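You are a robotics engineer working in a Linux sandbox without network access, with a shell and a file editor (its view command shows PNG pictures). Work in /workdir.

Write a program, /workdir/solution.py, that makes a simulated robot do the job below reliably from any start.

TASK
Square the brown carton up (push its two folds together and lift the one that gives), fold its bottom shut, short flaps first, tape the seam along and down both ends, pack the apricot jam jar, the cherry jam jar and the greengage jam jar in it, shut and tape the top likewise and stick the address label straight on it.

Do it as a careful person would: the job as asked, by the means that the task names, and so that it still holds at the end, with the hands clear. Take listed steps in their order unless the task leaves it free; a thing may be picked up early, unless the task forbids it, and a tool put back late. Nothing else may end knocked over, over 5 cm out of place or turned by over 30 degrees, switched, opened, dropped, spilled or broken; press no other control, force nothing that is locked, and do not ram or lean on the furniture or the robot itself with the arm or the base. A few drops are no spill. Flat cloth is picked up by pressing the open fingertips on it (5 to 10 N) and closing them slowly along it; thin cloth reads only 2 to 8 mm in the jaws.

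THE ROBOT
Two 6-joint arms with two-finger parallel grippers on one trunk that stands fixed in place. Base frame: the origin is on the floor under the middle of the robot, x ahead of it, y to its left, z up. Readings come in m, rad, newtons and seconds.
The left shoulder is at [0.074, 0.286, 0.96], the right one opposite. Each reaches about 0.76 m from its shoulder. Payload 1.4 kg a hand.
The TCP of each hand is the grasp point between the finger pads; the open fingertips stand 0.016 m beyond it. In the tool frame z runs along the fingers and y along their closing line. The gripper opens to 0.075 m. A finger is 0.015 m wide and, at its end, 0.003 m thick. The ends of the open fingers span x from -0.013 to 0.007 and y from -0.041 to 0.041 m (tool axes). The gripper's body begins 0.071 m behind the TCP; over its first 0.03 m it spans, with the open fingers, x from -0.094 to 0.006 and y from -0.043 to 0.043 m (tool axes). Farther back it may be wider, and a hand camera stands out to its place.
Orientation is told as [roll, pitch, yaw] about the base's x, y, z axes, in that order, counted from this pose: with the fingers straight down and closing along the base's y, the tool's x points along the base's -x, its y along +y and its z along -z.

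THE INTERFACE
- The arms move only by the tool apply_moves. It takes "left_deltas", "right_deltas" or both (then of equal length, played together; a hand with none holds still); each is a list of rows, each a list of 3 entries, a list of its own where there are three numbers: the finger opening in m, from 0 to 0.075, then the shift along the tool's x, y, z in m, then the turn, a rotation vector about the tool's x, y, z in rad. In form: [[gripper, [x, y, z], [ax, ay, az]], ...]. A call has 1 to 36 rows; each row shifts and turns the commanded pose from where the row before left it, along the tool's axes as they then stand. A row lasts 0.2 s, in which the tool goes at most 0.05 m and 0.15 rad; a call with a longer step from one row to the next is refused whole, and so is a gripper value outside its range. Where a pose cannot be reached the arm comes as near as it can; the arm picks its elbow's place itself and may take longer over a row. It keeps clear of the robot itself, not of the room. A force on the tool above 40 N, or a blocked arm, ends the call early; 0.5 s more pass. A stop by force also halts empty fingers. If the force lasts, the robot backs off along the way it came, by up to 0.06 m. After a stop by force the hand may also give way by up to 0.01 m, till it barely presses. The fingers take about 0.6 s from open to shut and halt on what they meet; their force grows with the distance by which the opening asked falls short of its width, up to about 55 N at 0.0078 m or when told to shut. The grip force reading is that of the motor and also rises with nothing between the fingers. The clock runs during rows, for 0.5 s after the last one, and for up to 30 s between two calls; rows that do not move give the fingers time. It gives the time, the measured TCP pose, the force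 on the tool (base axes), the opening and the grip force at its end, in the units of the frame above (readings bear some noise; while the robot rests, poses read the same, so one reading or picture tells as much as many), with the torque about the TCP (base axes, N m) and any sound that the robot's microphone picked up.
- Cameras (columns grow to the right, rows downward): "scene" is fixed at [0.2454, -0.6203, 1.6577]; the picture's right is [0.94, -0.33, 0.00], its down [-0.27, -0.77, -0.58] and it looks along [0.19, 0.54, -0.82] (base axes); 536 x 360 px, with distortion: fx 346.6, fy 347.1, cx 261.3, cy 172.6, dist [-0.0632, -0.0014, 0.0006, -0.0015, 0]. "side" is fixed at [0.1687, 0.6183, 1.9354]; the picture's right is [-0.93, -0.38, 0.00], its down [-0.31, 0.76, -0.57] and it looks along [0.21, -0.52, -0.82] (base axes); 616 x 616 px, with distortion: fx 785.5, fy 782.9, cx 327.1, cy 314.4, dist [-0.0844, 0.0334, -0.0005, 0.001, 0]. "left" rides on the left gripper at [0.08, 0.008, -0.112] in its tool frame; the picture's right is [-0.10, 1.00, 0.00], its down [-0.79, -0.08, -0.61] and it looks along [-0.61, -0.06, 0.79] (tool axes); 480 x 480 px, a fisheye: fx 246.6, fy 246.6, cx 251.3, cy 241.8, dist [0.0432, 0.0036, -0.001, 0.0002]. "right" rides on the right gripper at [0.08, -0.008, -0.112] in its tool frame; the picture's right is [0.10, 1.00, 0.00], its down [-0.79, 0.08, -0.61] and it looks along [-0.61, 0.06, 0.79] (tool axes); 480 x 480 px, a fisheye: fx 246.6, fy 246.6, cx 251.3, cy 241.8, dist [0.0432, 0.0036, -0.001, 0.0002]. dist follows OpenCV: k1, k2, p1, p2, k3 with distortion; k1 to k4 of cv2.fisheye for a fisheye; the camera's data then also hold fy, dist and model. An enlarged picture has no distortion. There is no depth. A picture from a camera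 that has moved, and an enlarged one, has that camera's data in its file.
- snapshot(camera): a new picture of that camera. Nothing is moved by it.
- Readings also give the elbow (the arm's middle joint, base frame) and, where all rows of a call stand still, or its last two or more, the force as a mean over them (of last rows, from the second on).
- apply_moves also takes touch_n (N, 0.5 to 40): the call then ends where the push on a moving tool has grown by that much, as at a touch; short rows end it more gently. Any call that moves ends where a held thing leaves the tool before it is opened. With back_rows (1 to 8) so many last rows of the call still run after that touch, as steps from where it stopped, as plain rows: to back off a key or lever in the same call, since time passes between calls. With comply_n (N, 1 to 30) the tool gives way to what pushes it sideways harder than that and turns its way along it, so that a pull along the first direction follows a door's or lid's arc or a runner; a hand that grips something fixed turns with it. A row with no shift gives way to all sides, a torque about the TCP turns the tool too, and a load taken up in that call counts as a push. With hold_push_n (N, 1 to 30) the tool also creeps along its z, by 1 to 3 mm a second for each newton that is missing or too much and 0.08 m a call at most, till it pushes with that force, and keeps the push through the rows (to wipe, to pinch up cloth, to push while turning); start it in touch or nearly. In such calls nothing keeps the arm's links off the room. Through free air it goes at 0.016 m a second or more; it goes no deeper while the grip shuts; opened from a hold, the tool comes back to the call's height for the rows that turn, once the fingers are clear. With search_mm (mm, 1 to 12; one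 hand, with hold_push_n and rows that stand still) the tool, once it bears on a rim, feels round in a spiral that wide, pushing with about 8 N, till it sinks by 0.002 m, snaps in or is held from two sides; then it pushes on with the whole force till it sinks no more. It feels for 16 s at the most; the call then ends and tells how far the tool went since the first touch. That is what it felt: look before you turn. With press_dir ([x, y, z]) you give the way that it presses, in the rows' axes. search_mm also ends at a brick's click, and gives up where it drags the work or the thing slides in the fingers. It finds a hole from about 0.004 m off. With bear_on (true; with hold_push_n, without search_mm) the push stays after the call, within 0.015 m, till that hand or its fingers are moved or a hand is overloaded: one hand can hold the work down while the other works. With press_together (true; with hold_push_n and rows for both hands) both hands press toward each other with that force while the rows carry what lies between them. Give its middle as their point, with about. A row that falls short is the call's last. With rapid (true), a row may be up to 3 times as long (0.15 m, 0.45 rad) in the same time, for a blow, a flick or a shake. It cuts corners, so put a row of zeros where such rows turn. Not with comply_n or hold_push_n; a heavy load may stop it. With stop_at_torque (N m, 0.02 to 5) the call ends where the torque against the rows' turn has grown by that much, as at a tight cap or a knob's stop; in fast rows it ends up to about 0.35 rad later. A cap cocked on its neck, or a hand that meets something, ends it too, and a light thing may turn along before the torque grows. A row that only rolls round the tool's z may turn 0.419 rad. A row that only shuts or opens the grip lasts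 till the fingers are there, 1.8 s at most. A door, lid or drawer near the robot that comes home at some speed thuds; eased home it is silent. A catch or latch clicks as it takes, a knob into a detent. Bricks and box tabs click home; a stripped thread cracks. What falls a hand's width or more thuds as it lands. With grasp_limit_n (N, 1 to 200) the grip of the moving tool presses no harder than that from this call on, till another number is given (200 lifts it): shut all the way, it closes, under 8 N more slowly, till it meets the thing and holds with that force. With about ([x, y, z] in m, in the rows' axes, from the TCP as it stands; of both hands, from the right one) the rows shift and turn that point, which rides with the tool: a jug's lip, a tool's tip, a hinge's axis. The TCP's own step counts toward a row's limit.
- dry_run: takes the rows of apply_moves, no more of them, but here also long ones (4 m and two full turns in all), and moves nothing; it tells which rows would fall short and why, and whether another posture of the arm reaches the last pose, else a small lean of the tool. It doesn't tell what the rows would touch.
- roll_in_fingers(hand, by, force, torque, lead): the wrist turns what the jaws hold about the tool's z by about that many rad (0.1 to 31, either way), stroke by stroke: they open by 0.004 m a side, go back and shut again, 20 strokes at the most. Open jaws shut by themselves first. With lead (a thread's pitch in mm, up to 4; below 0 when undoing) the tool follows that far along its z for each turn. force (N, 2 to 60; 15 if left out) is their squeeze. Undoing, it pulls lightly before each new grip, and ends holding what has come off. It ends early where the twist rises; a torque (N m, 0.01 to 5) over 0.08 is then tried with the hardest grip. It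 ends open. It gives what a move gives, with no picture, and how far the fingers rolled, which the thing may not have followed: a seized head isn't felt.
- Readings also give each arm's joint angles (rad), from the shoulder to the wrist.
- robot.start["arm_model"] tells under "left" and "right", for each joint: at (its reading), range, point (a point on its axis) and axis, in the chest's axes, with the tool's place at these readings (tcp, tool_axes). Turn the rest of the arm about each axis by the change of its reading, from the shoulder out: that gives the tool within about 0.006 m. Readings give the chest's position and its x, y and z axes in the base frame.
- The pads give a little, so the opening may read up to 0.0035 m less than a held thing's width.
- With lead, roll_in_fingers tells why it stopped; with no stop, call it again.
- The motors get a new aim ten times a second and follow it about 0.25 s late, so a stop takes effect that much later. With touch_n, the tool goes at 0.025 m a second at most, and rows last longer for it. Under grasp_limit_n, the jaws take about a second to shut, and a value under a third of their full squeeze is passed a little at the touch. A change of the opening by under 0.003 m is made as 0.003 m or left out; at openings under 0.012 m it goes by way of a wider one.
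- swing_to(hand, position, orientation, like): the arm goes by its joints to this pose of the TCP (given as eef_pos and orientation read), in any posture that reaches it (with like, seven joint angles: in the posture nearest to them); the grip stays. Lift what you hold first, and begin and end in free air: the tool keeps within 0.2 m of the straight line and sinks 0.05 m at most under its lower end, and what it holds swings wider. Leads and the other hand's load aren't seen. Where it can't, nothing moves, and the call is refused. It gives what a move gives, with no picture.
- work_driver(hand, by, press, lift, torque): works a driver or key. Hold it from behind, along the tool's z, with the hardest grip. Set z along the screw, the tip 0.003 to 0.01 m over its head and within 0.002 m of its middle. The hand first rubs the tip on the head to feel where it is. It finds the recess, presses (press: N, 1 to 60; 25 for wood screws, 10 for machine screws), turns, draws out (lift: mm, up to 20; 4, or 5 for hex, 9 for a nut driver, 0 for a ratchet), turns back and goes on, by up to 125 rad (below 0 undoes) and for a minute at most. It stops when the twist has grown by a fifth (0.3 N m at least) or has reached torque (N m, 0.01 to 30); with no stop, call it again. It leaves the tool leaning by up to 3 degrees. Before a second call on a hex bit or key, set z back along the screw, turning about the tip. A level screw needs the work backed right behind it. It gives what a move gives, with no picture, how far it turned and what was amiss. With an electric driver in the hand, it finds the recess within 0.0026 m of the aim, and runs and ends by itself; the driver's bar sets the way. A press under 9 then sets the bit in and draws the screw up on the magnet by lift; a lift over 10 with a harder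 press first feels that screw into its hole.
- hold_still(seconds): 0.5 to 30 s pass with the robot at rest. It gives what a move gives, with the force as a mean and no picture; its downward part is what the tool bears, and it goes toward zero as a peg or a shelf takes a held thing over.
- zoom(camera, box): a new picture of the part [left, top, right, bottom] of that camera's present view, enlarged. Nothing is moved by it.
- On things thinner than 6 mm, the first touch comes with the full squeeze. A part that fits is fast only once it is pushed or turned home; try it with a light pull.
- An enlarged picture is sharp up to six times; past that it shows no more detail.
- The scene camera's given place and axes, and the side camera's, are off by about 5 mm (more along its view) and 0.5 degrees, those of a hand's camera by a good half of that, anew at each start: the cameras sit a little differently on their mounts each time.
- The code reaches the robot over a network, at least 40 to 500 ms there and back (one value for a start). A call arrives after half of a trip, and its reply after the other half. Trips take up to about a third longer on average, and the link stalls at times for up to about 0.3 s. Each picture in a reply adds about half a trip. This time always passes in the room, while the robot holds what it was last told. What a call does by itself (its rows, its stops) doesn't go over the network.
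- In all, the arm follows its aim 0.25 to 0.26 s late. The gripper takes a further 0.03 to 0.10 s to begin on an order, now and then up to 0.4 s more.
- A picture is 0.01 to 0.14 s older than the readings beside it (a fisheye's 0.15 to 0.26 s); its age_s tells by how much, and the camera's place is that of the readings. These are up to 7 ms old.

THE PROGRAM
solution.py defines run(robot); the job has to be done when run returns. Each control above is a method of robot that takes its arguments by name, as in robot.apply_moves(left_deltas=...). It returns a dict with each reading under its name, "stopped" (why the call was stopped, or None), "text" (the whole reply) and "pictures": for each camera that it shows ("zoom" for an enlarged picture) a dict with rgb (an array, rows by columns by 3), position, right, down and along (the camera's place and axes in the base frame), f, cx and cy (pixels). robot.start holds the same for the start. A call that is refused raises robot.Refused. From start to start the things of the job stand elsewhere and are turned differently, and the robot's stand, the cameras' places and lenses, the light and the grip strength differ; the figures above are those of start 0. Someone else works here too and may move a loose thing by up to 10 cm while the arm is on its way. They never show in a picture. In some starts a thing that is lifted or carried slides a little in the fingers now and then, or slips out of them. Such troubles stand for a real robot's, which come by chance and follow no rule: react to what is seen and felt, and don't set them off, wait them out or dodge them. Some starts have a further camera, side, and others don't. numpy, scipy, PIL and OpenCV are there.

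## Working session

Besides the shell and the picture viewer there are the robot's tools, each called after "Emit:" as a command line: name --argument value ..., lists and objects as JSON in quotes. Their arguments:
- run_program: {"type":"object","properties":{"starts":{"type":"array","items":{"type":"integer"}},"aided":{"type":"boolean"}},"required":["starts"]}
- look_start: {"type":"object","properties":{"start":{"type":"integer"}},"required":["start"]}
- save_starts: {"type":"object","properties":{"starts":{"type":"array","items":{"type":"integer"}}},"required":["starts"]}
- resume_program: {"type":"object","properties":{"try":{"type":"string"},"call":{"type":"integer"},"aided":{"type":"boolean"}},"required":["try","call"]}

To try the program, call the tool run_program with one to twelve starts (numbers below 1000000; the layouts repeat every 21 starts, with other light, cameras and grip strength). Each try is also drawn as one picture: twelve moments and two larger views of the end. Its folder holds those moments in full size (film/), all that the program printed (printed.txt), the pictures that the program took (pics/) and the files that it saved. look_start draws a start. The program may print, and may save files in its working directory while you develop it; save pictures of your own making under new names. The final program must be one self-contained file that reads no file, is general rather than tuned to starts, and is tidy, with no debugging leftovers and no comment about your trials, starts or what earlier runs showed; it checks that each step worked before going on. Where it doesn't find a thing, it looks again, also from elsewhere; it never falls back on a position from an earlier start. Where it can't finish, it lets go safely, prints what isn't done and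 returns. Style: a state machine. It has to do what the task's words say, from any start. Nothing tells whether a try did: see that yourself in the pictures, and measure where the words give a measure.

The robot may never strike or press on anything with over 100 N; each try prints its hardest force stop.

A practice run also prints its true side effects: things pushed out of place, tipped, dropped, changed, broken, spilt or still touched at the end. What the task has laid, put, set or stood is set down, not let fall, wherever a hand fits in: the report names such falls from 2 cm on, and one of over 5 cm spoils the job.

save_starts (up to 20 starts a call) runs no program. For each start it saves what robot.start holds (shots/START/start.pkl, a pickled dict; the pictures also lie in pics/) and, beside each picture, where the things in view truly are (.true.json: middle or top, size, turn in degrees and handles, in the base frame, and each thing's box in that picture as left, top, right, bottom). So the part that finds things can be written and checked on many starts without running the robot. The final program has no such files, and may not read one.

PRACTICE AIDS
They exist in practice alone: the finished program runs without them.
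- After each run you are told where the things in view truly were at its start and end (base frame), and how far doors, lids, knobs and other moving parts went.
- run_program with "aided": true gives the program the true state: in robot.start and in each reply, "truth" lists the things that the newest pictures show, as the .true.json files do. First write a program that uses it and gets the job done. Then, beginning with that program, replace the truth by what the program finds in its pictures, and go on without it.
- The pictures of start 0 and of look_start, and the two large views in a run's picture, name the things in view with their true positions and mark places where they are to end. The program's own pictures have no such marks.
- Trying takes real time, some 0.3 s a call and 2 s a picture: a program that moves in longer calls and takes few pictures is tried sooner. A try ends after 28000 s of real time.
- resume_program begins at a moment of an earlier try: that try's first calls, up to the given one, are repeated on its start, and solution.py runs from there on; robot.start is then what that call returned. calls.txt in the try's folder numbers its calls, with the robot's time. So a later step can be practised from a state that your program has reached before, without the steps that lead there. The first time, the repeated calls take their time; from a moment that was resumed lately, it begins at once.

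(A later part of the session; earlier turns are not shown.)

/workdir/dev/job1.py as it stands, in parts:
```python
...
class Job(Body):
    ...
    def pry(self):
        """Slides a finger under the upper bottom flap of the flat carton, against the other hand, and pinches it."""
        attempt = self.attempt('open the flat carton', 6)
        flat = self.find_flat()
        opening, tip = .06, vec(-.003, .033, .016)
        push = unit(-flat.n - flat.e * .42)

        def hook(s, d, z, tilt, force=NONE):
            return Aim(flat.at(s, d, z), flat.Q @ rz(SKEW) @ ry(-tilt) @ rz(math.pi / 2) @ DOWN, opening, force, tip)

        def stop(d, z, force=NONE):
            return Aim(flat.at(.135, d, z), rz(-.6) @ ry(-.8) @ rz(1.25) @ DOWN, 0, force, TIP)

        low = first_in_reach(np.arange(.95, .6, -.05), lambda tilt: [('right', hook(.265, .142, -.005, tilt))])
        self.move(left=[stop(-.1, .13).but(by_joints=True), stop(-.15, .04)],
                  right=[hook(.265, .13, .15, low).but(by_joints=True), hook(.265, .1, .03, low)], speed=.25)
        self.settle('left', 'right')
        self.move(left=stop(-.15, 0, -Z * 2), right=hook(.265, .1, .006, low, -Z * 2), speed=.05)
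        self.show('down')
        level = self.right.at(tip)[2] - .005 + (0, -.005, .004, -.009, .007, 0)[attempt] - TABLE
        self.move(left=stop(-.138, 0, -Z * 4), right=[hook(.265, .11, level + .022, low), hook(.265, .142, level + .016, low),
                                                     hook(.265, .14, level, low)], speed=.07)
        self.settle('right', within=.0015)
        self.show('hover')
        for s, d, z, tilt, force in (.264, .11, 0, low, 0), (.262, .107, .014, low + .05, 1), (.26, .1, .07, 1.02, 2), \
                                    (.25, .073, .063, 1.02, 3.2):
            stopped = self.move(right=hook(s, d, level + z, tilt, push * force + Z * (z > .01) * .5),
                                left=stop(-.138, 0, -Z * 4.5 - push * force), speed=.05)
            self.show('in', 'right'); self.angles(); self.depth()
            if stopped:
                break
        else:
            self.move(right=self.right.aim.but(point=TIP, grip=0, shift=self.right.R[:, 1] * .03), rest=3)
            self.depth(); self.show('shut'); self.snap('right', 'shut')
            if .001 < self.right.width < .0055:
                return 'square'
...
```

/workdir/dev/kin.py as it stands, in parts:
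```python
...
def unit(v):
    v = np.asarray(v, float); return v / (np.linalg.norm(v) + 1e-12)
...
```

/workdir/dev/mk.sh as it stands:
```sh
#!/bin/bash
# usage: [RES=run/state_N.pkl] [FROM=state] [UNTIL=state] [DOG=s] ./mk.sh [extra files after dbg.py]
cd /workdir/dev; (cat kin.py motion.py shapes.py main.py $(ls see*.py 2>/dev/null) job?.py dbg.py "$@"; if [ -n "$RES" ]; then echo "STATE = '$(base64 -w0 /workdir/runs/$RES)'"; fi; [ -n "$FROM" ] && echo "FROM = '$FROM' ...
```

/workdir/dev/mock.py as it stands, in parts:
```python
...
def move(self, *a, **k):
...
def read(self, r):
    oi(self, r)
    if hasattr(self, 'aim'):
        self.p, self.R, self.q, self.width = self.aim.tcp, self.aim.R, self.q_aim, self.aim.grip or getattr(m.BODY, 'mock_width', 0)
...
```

Emit:
run_program --starts '[0,2,11]' --aided true

```text
start 0: the program ran to its end; ended at 152 s after 64 calls; force stops 2, the hardest at 40 N; side effects: none; picture: runs/067_start0/film.png
truly, at the start (base frame, m): brown carton middle [0.526, 0.044, 0.742], turned -85.0 degrees; apricot jam jar middle [0.411, -0.336, 0.782], turned -78.0 degrees; brown carton inside top [0.484, 0.04, 0.819], turned -85.0 degrees; cherry jam jar middle [0.433, -0.443, 0.782], turned -78.0 degrees; greengage jam jar middle [0.505, -0.372, 0.782], turned -78.0 degrees; address label middle [0.41, 0.26, 0.815], turned -100.0 degrees; brown carton left bottom flap middle [0.441, 0.066, 0.749], turned to 0.0 degrees (shut 90.0, open 0.0); brown carton front bottom flap middle [0.44, 0.036, 0.742], turned to 0.0 degrees (shut 90.0, open 0.0); label feeder middle [0.436, 0.255, 0.777], turned -100.0 degrees; jam board middle [0.461, -0.381, 0.746], turned -78.0 degrees; brown carton back bottom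 flap middle [0.454, -0.113, 0.751], turned to 0.0 degrees (shut 90.0, open 0.0); brown carton left wall middle [0.523, 0.074, 0.749], turned to 2.0 degrees (shut 90.0, open 0.0); brown carton right bottom flap middle [0.46, -0.143, 0.744], turned to -0.0 degrees (shut 90.0, open 0.0); brown carton back wall middle [0.54, -0.106, 0.751], turned to 178.0 degrees (shut 90.0, open 0.0); brown carton left top flap middle [0.605, 0.081, 0.749], turned to 0.0 degrees (shut 90.0, open 0.0); brown carton front top flap middle [0.612, 0.052, 0.742], turned to 0.0 degrees (shut 90.0, open 0.0)
truly, at the end (base frame, m): brown carton middle [0.408, -0.095, 0.864], turned -22.0 degrees; apricot jam jar middle [0.411, -0.336, 0.782], turned -78.0 degrees; brown carton inside top [0.437, -0.024, 0.906], turned -22.0 degrees; cherry jam jar middle [0.433, -0.443, 0.782], turned -78.0 degrees; greengage jam jar middle [0.505, -0.372, 0.782], turned -78.0 degrees; address label middle [0.41, 0.26, 0.815], turned -100.0 degrees; jam board middle [0.461, -0.381, 0.746], turned -78.0 degrees; label feeder middle [0.436, 0.255, 0.777], turned -100.0 degrees; brown carton front bottom flap middle [0.408, -0.096, 0.95], turned to -0.9 degrees (shut 90.0, open 0.0)
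truly, parts that move: brown carton left bottom flap turns from 90 (shut) to 0 (open) degrees: 0 at the start, 0 to 1.9 on the way, 0.7 at the end; brown carton front bottom flap turns from 90 (shut) to 0 (open) degrees: 0 at the start, -1 to 0 on the way, -0.9 at the end; brown carton back bottom flap turns from 90 (shut) to 0 (open) degrees: 0 at the start, -7.3 to 2.4 on the way, 0 at the end; brown carton left wall turns from 90 (shut) to 0 (open) degrees: 2 at the start, 2 to 134.4 on the way, 77.9 at the end; brown carton right bottom flap turns from 90 (shut) to 0 (open) degrees: -0 at the start, -1.6 to -0 on the way, -1.3 at the end; brown carton back wall turns from 90 (shut) to 0 (open) degrees: 178 at the start, 45.6 to 178 on the way, 102.1 at the end; brown carton left top flap turns from 90 (shut) to 0 (open) degrees: 0 at the start, -0.9 to 1.1 on the way, 1 at the end; brown carton front top flap turns from 90 (shut) to 0 (open) degrees: 0 at the start, -0.1 to 5.4 on the way, 0.8 at the end
.  5.  2.] deg [0.6 0.9 0.7] F [-5.5  2.2  5. ] w 0.0 m 0.30
down r p [ 0.453 -0.139  0.742] err [-3.  2. -4.] deg [0.3 0.8 0.4] F [-2.6 -1.2  3. ] w 0.06 m 0.58
[43] stopped in row 6 (right hand): the force on the tool passed its limit at 40 N (the readings are from after the stop); the commanded pose is now the measured one []
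hover l p [0.654 0.052 0.753] err [0. 0. 0.] deg [0. 0. 0.] F [-0.7  0.5  2.1] w 0.0 m 0.37
hover r p [ 0.424 -0.152  0.768] err [0. 0. 0.] deg [0. 0. 0.] F [ 0.2  0.2 -0.3] w 0.06 m 0.41
in r p [ 0.451 -0.137  0.731] err [4. 5. 4.] deg [ 0.5 -0.6  0.2] F [-0.6  0.   1.6] w 0.06 m 0.49
    bbf=0 btf=0 bw=178 fbf=0 ftf=0 lbf=0 ltf=0 lw=2 [0.479, 0.028, 0.818] -73.0 tilt 0
   in flap: s 0.255 depth 0.006 off -0.020 tool [-0.05 -0.82 -0.57]
in r p [ 0.452 -0.136  0.744] err [3. 3. 2.] deg [ 0.6 -0.5  0.1] F [ 1.5  1.1 -2.3] w 0.0603 m 0.44
    bbf=-0 btf=0 bw=178 fbf=0 ftf=0 lbf=0 ltf=0 lw=2 [0.483, 0.031, 0.822] -73.0 tilt 1
   in flap: s 0.255 depth 0.004 off -0.013 tool [-0.04 -0.86 -0.51]
in r p [ 0.459 -0.131  0.803] err [4. 4. 5.] deg [ 0.8 -1.1  0.1] F [-0.3 -0.3 -1.7] w 0.0603 m 0.52
    bbf=-1 btf=0 bw=178 fbf=0 ftf=0 lbf=0 ltf=0 lw=2 [0.502, 0.037, 0.859] -73.0 tilt 15
   in flap: s 0.254 depth 0.010 off -0.011 tool [-0.05 -0.96 -0.26]
in r p [ 0.492 -0.109  0.808] err [13. 10. 17.] deg [ 2.1 -3.1  0.1] F [-1.7 -0.8  0.4] w 0.0603 m 0.60
    bbf=-3 btf=0 bw=178 fbf=-1 ftf=0 lbf=0 ltf=0 lw=2 [0.507, 0.035, 0.869] -72.0 tilt 20
   in flap: s 0.237 depth 0.047 off -0.012 tool [-0.04 -0.99 -0.12]
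   in flap: s 0.235 depth 0.051 off -0.007 tool [-0.04 -0.99 -0.1 ]
shut l p [0.656 0.041 0.742] err [ 0. -2.  2.] deg [-0.9  0.2  0.2] F [6.9 2.  3.6] w 0.0 m 0.38
shut r p [ 0.494 -0.106  0.811] err [12. 12. 19.] deg [ 2.4 -3.7  0.5] F [-0.6 -1.1  0.8] w 0.0026 m 0.56
== mark square call 49 t=105.0
   hang bbf=1 btf=-0 bw=165 fbf=-1 ftf=0 lbf=0 ltf=1 lw=15 rbf=-2 [0.436, 0.134, 0.972] -76.0 tilt 64
   door bbf=-7 btf=-0 bw=46 fbf=-1 ftf=0 lbf=1 ltf=1 lw=134 rbf=-1 [0.443, -0.11, 0.989] -76.0 tilt 56
== mark stand call 56 t=133.5
down r p [0.453 0.019 0.99 ] err [ 7.  9. 13.] deg [ 2.9 -1.7 -0.7] F [-1.8 -1.2  0.6] w 0.0026 m 0.10
   tilt 0.23 bbf=2 btf=-0 bw=98 fbf=-1 ftf=5 lbf=1 ltf=1 lw=82 rbf=-1 [0.428, -0.036, 0.937] -36.0 tilt 74
   eased bbf=0 btf=1 bw=102 fbf=-1 ftf=1 lbf=1 ltf=1 lw=78 rbf=-1 [0.436, -0.029, 0.906] -21.0 tilt 90
   stands fbf=-1 [0.437, -0.024, 0.906] -22.0 tilt 90
== mark fold_short call 64 t=152.1
wall 254 s

start 2: the program ran to its end; ended at 178 s after 80 calls; force stops 2, the hardest at 40 N; side effects: none; picture: runs/067_start2/film.png
truly, at the start (base frame, m): brown carton middle [0.51, 0.142, 0.742], turned -65.0 degrees; apricot jam jar middle [0.446, -0.224, 0.782], turned -88.0 degrees; brown carton inside top [0.471, 0.124, 0.818], turned -65.0 degrees; cherry jam jar middle [0.45, -0.333, 0.782], turned -88.0 degrees; greengage jam jar middle [0.533, -0.276, 0.782], turned -88.0 degrees; address label middle [0.426, 0.375, 0.815], turned -92.0 degrees; brown carton left bottom flap middle [0.422, 0.134, 0.748], turned to 0.0 degrees (shut 90.0, open 0.0); brown carton front bottom flap middle [0.431, 0.105, 0.742], turned to 0.0 degrees (shut 90.0, open 0.0); brown carton left wall middle [0.497,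 0.169, 0.748], turned to 2.0 degrees (shut 90.0, open 0.0); brown carton back bottom flap middle [0.494, -0.031, 0.751], turned to 0.0 degrees (shut 90.0, open 0.0); label feeder middle [0.452, 0.374, 0.777], turned -92.0 degrees; brown carton right bottom flap middle [0.51, -0.056, 0.744], turned to -0.0 degrees (shut 90.0, open 0.0); brown carton left top flap middle [0.572, 0.204, 0.748], turned to 0.0 degrees (shut 90.0, open 0.0); brown carton back wall middle [0.573, 0.006, 0.751], turned to 178.0 degrees (shut 90.0, open 0.0); brown carton front top flap middle [0.588, 0.178, 0.742], turned to 0.0 degrees (shut 90.0, open 0.0); jam board middle [0.488, -0.277, 0.746], turned -88.0 degrees
truly, at the end (base frame, m): brown carton middle [0.499, 0.152, 0.742], turned -50.0 degrees; apricot jam jar middle [0.446, -0.224, 0.782], turned -88.0 degrees; brown carton inside top [0.467, 0.125, 0.818], turned -50.0 degrees; cherry jam jar middle [0.45, -0.333, 0.782], turned -88.0 degrees; greengage jam jar middle [0.533, -0.276, 0.782], turned -88.0 degrees; address label middle [0.426, 0.375, 0.815], turned -92.0 degrees; label feeder middle [0.452, 0.374, 0.777], turned -92.0 degrees; jam board middle [0.488, -0.277, 0.746], turned -88.0 degrees
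truly, parts that move: brown carton left bottom flap turns from 90 (shut) to 0 (open) degrees: 0 at the start, 0 to 0.1 on the way, 0.1 at the end; brown carton front bottom flap turns from 90 (shut) to 0 (open) degrees: 0 at the start, 0 to 0 on the way, 0 at the end; brown carton left wall turns from 90 (shut) to 0 (open) degrees: 2 at the start, 2 to 2 on the way, 2 at the end; brown carton back bottom flap turns from 90 (shut) to 0 (open) degrees: 0 at the start, -0.4 to 0.5 on the way, 0.5 at the end; brown carton right bottom flap turns from 90 (shut) to 0 (open) degrees: -0 at the start, -0.1 to -0 on the way, -0.1 at the end; brown carton left top flap turns from 90 (shut) to 0 (open) degrees: 0 at the start, 0 to 0.4 on the way, 0.3 at the end; brown carton back wall turns from 90 (shut) to 0 (open) degrees: 178 at the start, 178 to 178 on the way, 178 at the end; brown carton front top flap turns from 90 (shut) to 0 (open) degrees: 0 at the start, 0 to 0 on the way, 0 at the end
-0.3 -0.7 -1.6] w 0.0595 m 0.46
    bbf=0 btf=0 bw=178 fbf=0 ftf=0 lbf=0 ltf=0 lw=2 [0.478, 0.133, 0.818] -58.0 tilt 0
   in flap: s 0.261 depth 0.034 off 0.078 tool [-0.08 -0.88 -0.46]
in r p [0.541 0.007 0.833] err [13. 15. 28.] deg [ 3.6 -4.4  1.1] F [-0.2 -1.1  0.2] w 0.0595 m 0.47
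    bbf=0 btf=0 bw=178 fbf=0 ftf=0 lbf=0 ltf=0 lw=2 [0.478, 0.133, 0.818] -58.0 tilt 0
   in flap: s 0.245 depth 0.067 off 0.082 tool [-0.1  -0.89 -0.44]
   in flap: s 0.245 depth 0.066 off 0.078 tool [-0.1  -0.89 -0.45]
shut l p [0.646 0.203 0.742] err [-0.  1.  2.] deg [-0.5 -0.4  0.5] F [1.  3.5 4.4] w 0.0 m 0.61
shut r p [0.54  0.007 0.829] err [ 9. 12. 22.] deg [ 3.1 -3.5  1.2] F [ 0.3  0.  -0.1] w 0.0 m 0.47
== mark pry call 65 t=146.4
down l p [0.641 0.208 0.74 ] err [-7. -2.  0.] deg [-1.1  1.8 -0.8] F [-5.3  1.8  4.9] w 0.0 m 0.59
down r p [ 0.508 -0.038  0.74 ] err [-5. -1. -6.] deg [-0.1  1.8 -0.1] F [-1.7 -2.   3.2] w 0.0597 m 0.42
hover l p [0.641 0.206 0.741] err [3. 2. 1.] deg [-0.9 -0.4  0.1] F [1.9 2.6 4.8] w 0.0 m 0.67
hover r p [ 0.477 -0.062  0.733] err [-3. -3. -3.] deg [-0.2  0.5  0.2] F [0.6 0.3 0.2] w 0.0598 m 0.42
in r p [ 0.508 -0.041  0.739] err [3. 1. 3.] deg [ 0.5 -0.6 -0. ] F [-1.9 -1.6  1.1] w 0.0598 m 0.42
    bbf=0 btf=0 bw=178 fbf=0 ftf=0 lbf=0 ltf=0 lw=2 [0.474, 0.13, 0.821] -52.0 tilt 1
   in flap: s 0.262 depth 0.003 off -0.011 tool [-0.01 -0.82 -0.57]
in r p [ 0.511 -0.038  0.755] err [5. 1. 5.] deg [ 0.6 -0.7 -0. ] F [ 1.5  1.2 -0.6] w 0.0598 m 0.43
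    bbf=0 btf=0 bw=178 fbf=0 ftf=0 lbf=0 ltf=0 lw=2 [0.473, 0.131, 0.818] -52.0 tilt 0
   in flap: s 0.261 depth 0.007 off 0.004 tool [-0.02 -0.85 -0.53]
in r p [ 0.519 -0.027  0.818] err [ 8.  6. 12.] deg [ 1.7 -2.3  0.3] F [-0.6 -0.9 -0.6] w 0.0598 m 0.43
    bbf=0 btf=0 bw=178 fbf=0 ftf=0 lbf=0 ltf=0 lw=2 [0.473, 0.131, 0.818] -52.0 tilt 0
   in flap: s 0.258 depth 0.020 off 0.067 tool [-0.03 -0.88 -0.48]
in r p [0.538 0.004 0.822] err [11. 14. 24.] deg [ 3.1 -3.5  1.4] F [-0.4 -1.1  0.4] w 0.0598 m 0.44
    bbf=0 btf=0 bw=178 fbf=0 ftf=0 lbf=0 ltf=0 lw=2 [0.473, 0.131, 0.818] -52.0 tilt 0
   in flap: s 0.245 depth 0.055 off 0.071 tool [-0.05 -0.89 -0.45]
   in flap: s 0.244 depth 0.052 off 0.068 tool [-0.05 -0.88 -0.47]
shut l p [0.64  0.203 0.741] err [ 2. -1.  1.] deg [-1.2 -0.3  0.1] F [1.2 4.2 5.7] w 0.0 m 0.67
shut r p [0.535 0.004 0.818] err [ 5. 11. 18.] deg [ 2.6 -2.6  1.4] F [0.3 0.8 0.3] w 0.0 m 0.44
== mark pry call 80 t=178.4
TROUBLE could not open the flat carton
wall 255 s

start 11: the program ran to its end; ended at 70 s after 28 calls; force stops 0; side effects: none; picture: runs/067_start11/film.png
truly, at the start (base frame, m): brown carton middle [0.415, 0.065, 0.742], turned -86.0 degrees; apricot jam jar middle [0.379, -0.288, 0.782], turned -112.0 degrees; brown carton inside top [0.373, 0.062, 0.818], turned -86.0 degrees; cherry jam jar middle [0.338, -0.39, 0.782], turned -112.0 degrees; greengage jam jar middle [0.438, -0.371, 0.782], turned -112.0 degrees; address label middle [0.373, 0.281, 0.815], turned -97.0 degrees; brown carton right bottom flap middle [0.346, -0.12, 0.744], turned to -0.0 degrees (shut 90.0, open 0.0); brown carton back bottom flap middle [0.34, -0.091, 0.751], turned to 0.0 degrees (shut 90.0, open 0.0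); brown carton right wall middle [0.429, -0.114, 0.744], turned to 2.0 degrees (shut 90.0, open 0.0); label feeder middle [0.399, 0.278, 0.777], turned -97.0 degrees; brown carton back wall middle [0.426, -0.084, 0.751], turned to 178.0 degrees (shut 90.0, open 0.0); jam board middle [0.396, -0.354, 0.746], turned -112.0 degrees; brown carton right top flap middle [0.511, -0.108, 0.744], turned to -0.0 degrees (shut 90.0, open 0.0); brown carton back top flap middle [0.512, -0.077, 0.751], turned to 0.0 degrees (shut 90.0, open 0.0); brown carton front bottom flap middle [0.328, 0.059, 0.742], turned to 0.0 degrees (shut 90.0, open 0.0); brown carton left bottom flap middle [0.33, 0.089, 0.748], turned to 0.0 degrees (shut 90.0, open 0.0)
truly, at the end (base frame, m): brown carton middle [0.406, -0.048, 0.864], turned -29.0 degrees; apricot jam jar middle [0.379, -0.288, 0.782], turned -112.0 degrees; brown carton inside top [0.443, 0.019, 0.906], turned -29.0 degrees; cherry jam jar middle [0.338, -0.39, 0.782], turned -112.0 degrees; greengage jam jar middle [0.438, -0.371, 0.782], turned -112.0 degrees; address label middle [0.373, 0.281, 0.815], turned -97.0 degrees; jam board middle [0.396, -0.354, 0.746], turned -112.0 degrees; label feeder middle [0.399, 0.278, 0.777], turned -97.0 degrees; brown carton left bottom flap middle [0.357, 0.067, 0.946], turned to 0.0 degrees (shut 90.0, open 0.0); brown carton left wall middle [0.357, 0.067, 0.864], turned to 84.3 degrees (shut 90.0, open 0.0)
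truly, parts that move: brown carton right bottom flap turns from 90 (shut) to 0 (open) degrees: -0 at the start, -1.6 to 0.5 on the way, -1.4 at the end; brown carton back bottom flap turns from 90 (shut) to 0 (open) degrees: 0 at the start, -7.7 to 2.1 on the way, 1.4 at the end; brown carton right wall turns from 90 (shut) to 0 (open) degrees: 2 at the start, 2 to 135 on the way, 84.3 at the end; brown carton back wall turns from 90 (shut) to 0 (open) degrees: 178 at the start, 45 to 178 on the way, 95.7 at the end; brown carton right top flap turns from 90 (shut) to 0 (open) degrees: -0 at the start, -0 to 1.2 on the way, 1.2 at the end; brown carton back top flap turns from 90 (shut) to 0 (open) degrees: 0 at the start, -0.9 to 0 on the way, -0.1 at the end; brown carton front bottom flap turns from 90 (shut) to 0 (open) degrees: 0 at the start, 0 to 0 on the way, 0 at the end; brown carton left bottom flap turns from 90 (shut) to 0 (open) degrees: 0 at the start, 0 to 0 on the way, 0 at the end
45   -0.0065  0.74  ]
== mark pry call 0 t=0
down l p [0.56  0.047 0.741] err [-6.  2.  1.] deg [-0.3  1.7 -0.6] F [-6.3  3.2  7.2] w 0.0 m 0.99
down r p [ 0.321 -0.108  0.744] err [-5. -7. -2.] deg [-1.4  1.1  0.2] F [-3.1 -0.4  8.5] w 0.0598 m 0.40
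hover l p [0.559 0.046 0.74 ] err [4. 1. 0.] deg [ 0.1 -0.8  0.8] F [ 2.4 -1.   2.9] w 0.0 m 0.98
hover r p [ 0.283 -0.109  0.736] err [-4. -5. -3.] deg [-0.8  0.5  0.2] F [ 0.  -0.4  1.3] w 0.06 m 0.15
in r p [ 0.311 -0.105  0.735] err [-5. -4. -4.] deg [-0.8  0.8  0.1] F [-2.1 -0.9  1.9] w 0.0601 m 0.30
    bbf=0 btf=0 bw=178 fbf=0 ftf=-0 ltf=0 lw=2 rbf=-0 rtf=0 rw=2 [0.375, 0.061, 0.818] -85.0 tilt 0
   in flap: s 0.265 depth 0.003 off -0.016 tool [-0.04 -0.63 -0.78]
in r p [ 0.312 -0.105  0.747] err [-7. -6. -6.] deg [-0.9  1.7  0.4] F [-0.9  0.3 -2.1] w 0.0602 m 0.32
    bbf=0 btf=0 bw=178 fbf=0 ftf=0 ltf=0 lw=2 rbf=-0 rtf=0 rw=2 [0.379, 0.061, 0.826] -84.0 tilt 3
   in flap: s 0.263 depth 0.002 off -0.016 tool [-0.04 -0.69 -0.72]
in r p [ 0.328 -0.094  0.811] err [2. 3. 2.] deg [ 0.7 -0.5  0.1] F [ 0.7  0.6 -0.7] w 0.0601 m 0.37
    bbf=-1 btf=0 bw=178 fbf=0 ftf=0 ltf=0 lw=2 rbf=0 rtf=0 rw=2 [0.404, 0.064, 0.864] -84.0 tilt 17
   in flap: s 0.255 depth 0.010 off -0.011 tool [-0.07 -0.97 -0.23]
in r p [ 0.355 -0.081  0.804] err [3. 4. 2.] deg [ 1.2 -0.5  0.2] F [-2.4 -1.5  0.5] w 0.0601 m 0.41
    bbf=-4 btf=0 bw=178 fbf=0 ftf=1 ltf=-1 lw=2 rbf=0 rtf=0 rw=2 [0.405, 0.063, 0.865] -84.0 tilt 18
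   in flap: s 0.243 depth 0.040 off -0.013 tool [-0.07 -0.98 -0.18]
   in flap: s 0.240 depth 0.043 off -0.006 tool [-0.06 -0.99 -0.12]
shut l p [0.556 0.045 0.741] err [1. 0. 1.] deg [-0.6  0.3  1.8] F [3.9 1.9 4.9] w 0.0 m 0.98
shut r p [ 0.361 -0.079  0.813] err [7. 5. 9.] deg [ 1.7 -1.8 -0.3] F [ 0.9 -0.6  2.1] w 0.0026 m 0.17
== mark square call 13 t=22.3
   hang bbf=0 btf=-1 bw=145 fbf=0 lbf=0 ltf=2 lw=35 rbf=-2 rtf=1 rw=35 [0.383, 0.129, 0.967] -68.0 tilt 64
   door bbf=-2 btf=-1 bw=45 fbf=0 ftf=-0 lbf=0 ltf=1 lw=135 rbf=-2 rw=135 [0.454, -0.079, 0.963] -68.0 tilt 61
== mark stand call 20 t=50.8
down r p [0.444 0.02  0.983] err [4. 3. 3.] deg [ 0.6 -1.  -0.1] F [-1.7 -2.2 -0.5] w 0.0026 m 0.15
   tilt 0.26 bbf=0 btf=-1 bw=95 fbf=0 lbf=0 ltf=1 lw=85 rbf=-1 rtf=1 rw=85 [0.417, -0.029, 0.921] -29.0 tilt 73
   eased bbf=2 btf=-1 bw=96 fbf=0 lbf=0 ltf=1 lw=84 rbf=-1 rtf=1 rw=84 [0.43, -0.006, 0.915] -29.0 tilt 82
   stands lbf=0 lw=84 [0.443, 0.019, 0.906] -29.0 tilt 90
== mark fold_short call 28 t=69.5
wall 143 s
```

```bash
cd /workdir; for s in 0 2; do grep -E "^(down r|hover r|in r|   in flap|\[|==)" runs/067_start$s/printed.txt | grep -v "depth 0.0[2-9]" | cut -c1-125 | sed 's/deg \[[^]]*\]//' | awk '/==/{k=0} {if(k++<7)print}' ; done
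```

```text
== mark pry call 0 t=0
down r p [ 0.438 -0.124  0.743] err [-3.  0. -3.]  F [-2.3 -0.5  3.7] w 0.06 m 0.62
hover r p [ 0.4   -0.127  0.737] err [-0.  1. -1.]  F [0.3 0.2 1.2] w 0.06 m 0.49
in r p [ 0.432 -0.122  0.739] err [2. 2. 1.]  F [-2.1 -0.6 -0.1] w 0.06 m 0.59
   in flap: s 0.249 depth 0.003 off -0.011 tool [-0.01 -0.81 -0.59]
in r p [ 0.437 -0.115  0.758] err [5. 7. 6.]  F [ 0.1  0.2 -2.1] w 0.06 m 0.57
   in flap: s 0.243 depth 0.010 off 0.008 tool [-0.01 -0.85 -0.53]
== mark pry call 13 t=29.1
down r p [ 0.449 -0.143  0.742] err [-4. -3. -4.]  F [ 0.  -0.3  1.9] w 0.0603 m 0.58
hover r p [ 0.413 -0.148  0.731] err [-1. -0. -1.]  F [-4.3  0.9  3.8] w 0.0603 m 0.43
[21] stopped in row 4 (right hand): the force on the tool passed its limit at 40 N (the readings are from after the stop); th
in r p [ 0.425 -0.147  0.768] err [0. 0. 0.]  F [-0.7  0.8  0.4] w 0.0603 m 0.45
   in flap: s 0.267 depth -0.005 off 0.019 tool [-0.08 -0.8  -0.59]
== mark pry call 23 t=53.3
down r p [ 0.454 -0.139  0.742] err [-1. -0. -4.]  F [-1.3 -1.2  2.6] w 0.0603 m 0.59
hover r p [ 0.414 -0.148  0.739] err [-3. -1. -2.]  F [0.5 0.3 1.8] w 0.0603 m 0.44
in r p [ 0.448 -0.138  0.744] err [2. 2. 3.]  F [-1.4  0.2  2. ] w 0.0603 m 0.56
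   in flap: s 0.263 depth 0.013 off -0.006 tool [-0.08 -0.81 -0.58]
in r p [ 0.454 -0.134  0.762] err [5. 3. 7.]  F [ 0.7  0.3 -1.5] w 0.0603 m 0.52
   in flap: s 0.261 depth 0.019 off 0.011 tool [-0.09 -0.85 -0.52]
== mark pry call 38 t=84.7
down r p [ 0.453 -0.139  0.742] err [-3.  2. -4.]  F [-2.6 -1.2  3. ] w 0.06 m 0.58
[43] stopped in row 6 (right hand): the force on the tool passed its limit at 40 N (the readings are from after the stop); th
hover r p [ 0.424 -0.152  0.768] err [0. 0. 0.]  F [ 0.2  0.2 -0.3] w 0.06 m 0.41
in r p [ 0.451 -0.137  0.731] err [4. 5. 4.]  F [-0.6  0.   1.6] w 0.06 m 0.49
   in flap: s 0.255 depth 0.006 off -0.020 tool [-0.05 -0.82 -0.57]
in r p [ 0.452 -0.136  0.744] err [3. 3. 2.]  F [ 1.5  1.1 -2.3] w 0.0603 m 0.44
== mark square call 49 t=105.0
== mark stand call 56 t=133.5
down r p [0.453 0.019 0.99 ] err [ 7.  9. 13.]  F [-1.8 -1.2  0.6] w 0.0026 m 0.10
== mark fold_short call 64 t=152.1
== mark pry call 0 t=0
down r p [ 0.485 -0.052  0.741] err [-1. -7. -5.]  F [-2.6 -1.2  2.7] w 0.0598 m 0.55
hover r p [ 0.449 -0.067  0.734] err [-1. -4. -2.]  F [ 0.5  0.7 -2.6] w 0.06 m 0.57
in r p [ 0.478 -0.051  0.74 ] err [ 1. -3.  4.]  F [-6.1 -2.6  5.5] w 0.0598 m 0.56
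   in flap: s 0.263 depth 0.004 off -0.010 tool [-0.03 -0.82 -0.57]
in r p [ 0.484 -0.044  0.759] err [6. 1. 9.]  F [ 1.2  0.6 -0.9] w 0.06 m 0.56
   in flap: s 0.259 depth 0.012 off 0.008 tool [-0.03 -0.86 -0.52]
== mark pry call 15 t=31.6
down r p [ 0.49  -0.054  0.742] err [-6. -4. -4.]  F [-1.8 -1.   1.5] w 0.0601 m 0.47
hover r p [ 0.458 -0.071  0.731] err [-3. -1. -2.]  F [ 0.9 -1.1  2. ] w 0.0601 m 0.48
[23] stopped in row 4 (right hand): the force on the tool passed its limit at 40 N (the readings are from after the stop); th
in r p [ 0.469 -0.067  0.767] err [0. 0. 0.]  F [-1.5 -0.6  2.2] w 0.0601 m 0.48
   in flap: s 0.268 depth -0.008 off 0.016 tool [-0.08 -0.8  -0.59]
== mark pry call 25 t=57.0
down r p [ 0.494 -0.05   0.741] err [-3. -2. -5.]  F [-2.5 -0.8  2.5] w 0.0601 m 0.47
hover r p [ 0.465 -0.067  0.744] err [3. 1. 4.]  F [ 0.   0.  -0.8] w 0.0603 m 0.48
in r p [ 0.492 -0.051  0.748] err [5. 2. 8.]  F [-1.7  0.4  1.6] w 0.0603 m 0.48
   in flap: s 0.266 depth 0.017 off -0.003 tool [-0.06 -0.82 -0.56]
in r p [ 0.495 -0.046  0.763] err [6. 3. 9.]  F [ 1.2  0.8 -1.7] w 0.0603 m 0.48
in r p [ 0.505 -0.038  0.83 ] err [11.  6. 20.]  F [ 0.7 -0.3 -1. ] w 0.0603 m 0.48
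== mark pry call 40 t=89.1
down r p [ 0.492 -0.048  0.741] err [-6. -0. -5.]  F [-2.2 -1.   3.1] w 0.0595 m 0.46
hover r p [ 0.466 -0.066  0.73 ] err [1. 3. 3.]  F [-3.4 -1.6  4.3] w 0.0595 m 0.46
[48] stopped in row 4 (right hand): the force on the tool passed its limit at 40 N (the readings are from after the stop); th
in r p [ 0.479 -0.062  0.767] err [0. 0. 0.]  F [-2.3 -1.6  2.9] w 0.0595 m 0.47
   in flap: s 0.267 depth 0.003 off 0.016 tool [-0.08 -0.81 -0.58]
== mark pry call 50 t=114.3
down r p [ 0.51  -0.034  0.74 ] err [-3. -0. -6.]  F [-1.8 -0.9  2.8] w 0.0595 m 0.45
hover r p [ 0.482 -0.057  0.744] err [ 3. -1.  2.]  F [-0.9 -0.2 -0.8] w 0.0595 m 0.45
in r p [ 0.509 -0.04   0.749] err [ 6. -1.  6.]  F [-1.2 -0.7  1.8] w 0.0595 m 0.45
   in flap: s 0.268 depth 0.015 off -0.002 tool [-0.06 -0.82 -0.56]
in r p [ 0.512 -0.035  0.763] err [7. 1. 7.]  F [ 1.4  0.1 -0.9] w 0.0595 m 0.46
in r p [ 0.521 -0.024  0.829] err [11.  7. 17.]  F [-0.3 -0.7 -1.6] w 0.0595 m 0.46
== mark pry call 65 t=146.4
down r p [ 0.508 -0.038  0.74 ] err [-5. -1. -6.]  F [-1.7 -2.   3.2] w 0.0597 m 0.42
hover r p [ 0.477 -0.062  0.733] err [-3. -3. -3.]  F [0.6 0.3 0.2] w 0.0598 m 0.42
in r p [ 0.508 -0.041  0.739] err [3. 1. 3.]  F [-1.9 -1.6  1.1] w 0.0598 m 0.42
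   in flap: s 0.262 depth 0.003 off -0.011 tool [-0.01 -0.82 -0.57]
in r p [ 0.511 -0.038  0.755] err [5. 1. 5.]  F [ 1.5  1.2 -0.6] w 0.0598 m 0.43
   in flap: s 0.261 depth 0.007 off 0.004 tool [-0.02 -0.85 -0.53]
== mark pry call 80 t=178.4
```

```bash
cd /workdir/dev
python3 - <<'E'
s=open('job1.py').read()
s=s.replace("(0, -.005, .004, -.009, .007, 0)[attempt]","(0, .003, -.003, 0, .006, -.006)[attempt]")
s=s.replace('''self.move(left=stop(-.138, 0, -Z * 4), right=[hook(.265, .11, level + .022, low), hook(.265, .142, level + .016, low),
                                                     hook(.265, .14, level, low)], speed=.07)''','''self.move(left=stop(-.127, 0, -Z * 4), right=[hook(.27, .11, level + .022, low), hook(.28, .146, level + .016, low),
                                                     hook(.28, .144, level, low)], speed=.07)''')
s=s.replace("(.264, .11, 0, low, 0), (.262, .107, .014, low + .05, 1), (.26, .1, .07, 1.02, 2)","(.258, .106, -.002, low, 0), (.258, .106, .012, low + .05, 1.2), (.258, .102, .07, 1.02, 2)")
s=s.replace("(.25, .073, .063, 1.02, 3.2)","(.248, .079, .06, 1.02, 3.2)")
s=s.replace("left=stop(-.138, 0, -Z * 4.5 - push * force)","left=stop(-.127, 0, -Z * 4.5 - push * force)")
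s=s.replace("unit(-flat.n - flat.e * .42)","unit(-flat.n - flat.e * .48)")
s=s.replace("hook(.265, .142, -.005, tilt)","hook(.28, .146, -.005, tilt)")
open('job1.py','w').write(s)
E
UNTIL=square ./mk.sh; timeout 300 python3 mock.py 0 2 7 8 10 11 14 18
```

```text
ok
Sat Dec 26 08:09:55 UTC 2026
--- start 0
spot [ 0.451 -0.02   0.74 ]
wall 0 s
sim time 18
--- start 2
spot [0.477 0.06  0.74 ]
wall 0 s
sim time 19
--- start 7
spot [0.45  0.011 0.74 ]
wall 0 s
sim time 19
--- start 8
spot [0.45 0.06 0.74]
wall 0 s
sim time 18
--- start 10
spot [0.491 0.06  0.74 ]
wall 0 s
sim time 18
--- start 11
spot [ 0.45   -0.0065  0.74  ]
wall 0 s
sim time 18
--- start 14
spot [ 0.45 -0.02  0.74]
wall 0 s
sim time 18
--- start 18
spot [ 0.45 -0.02  0.74]
wall 0 s
sim time 18
```

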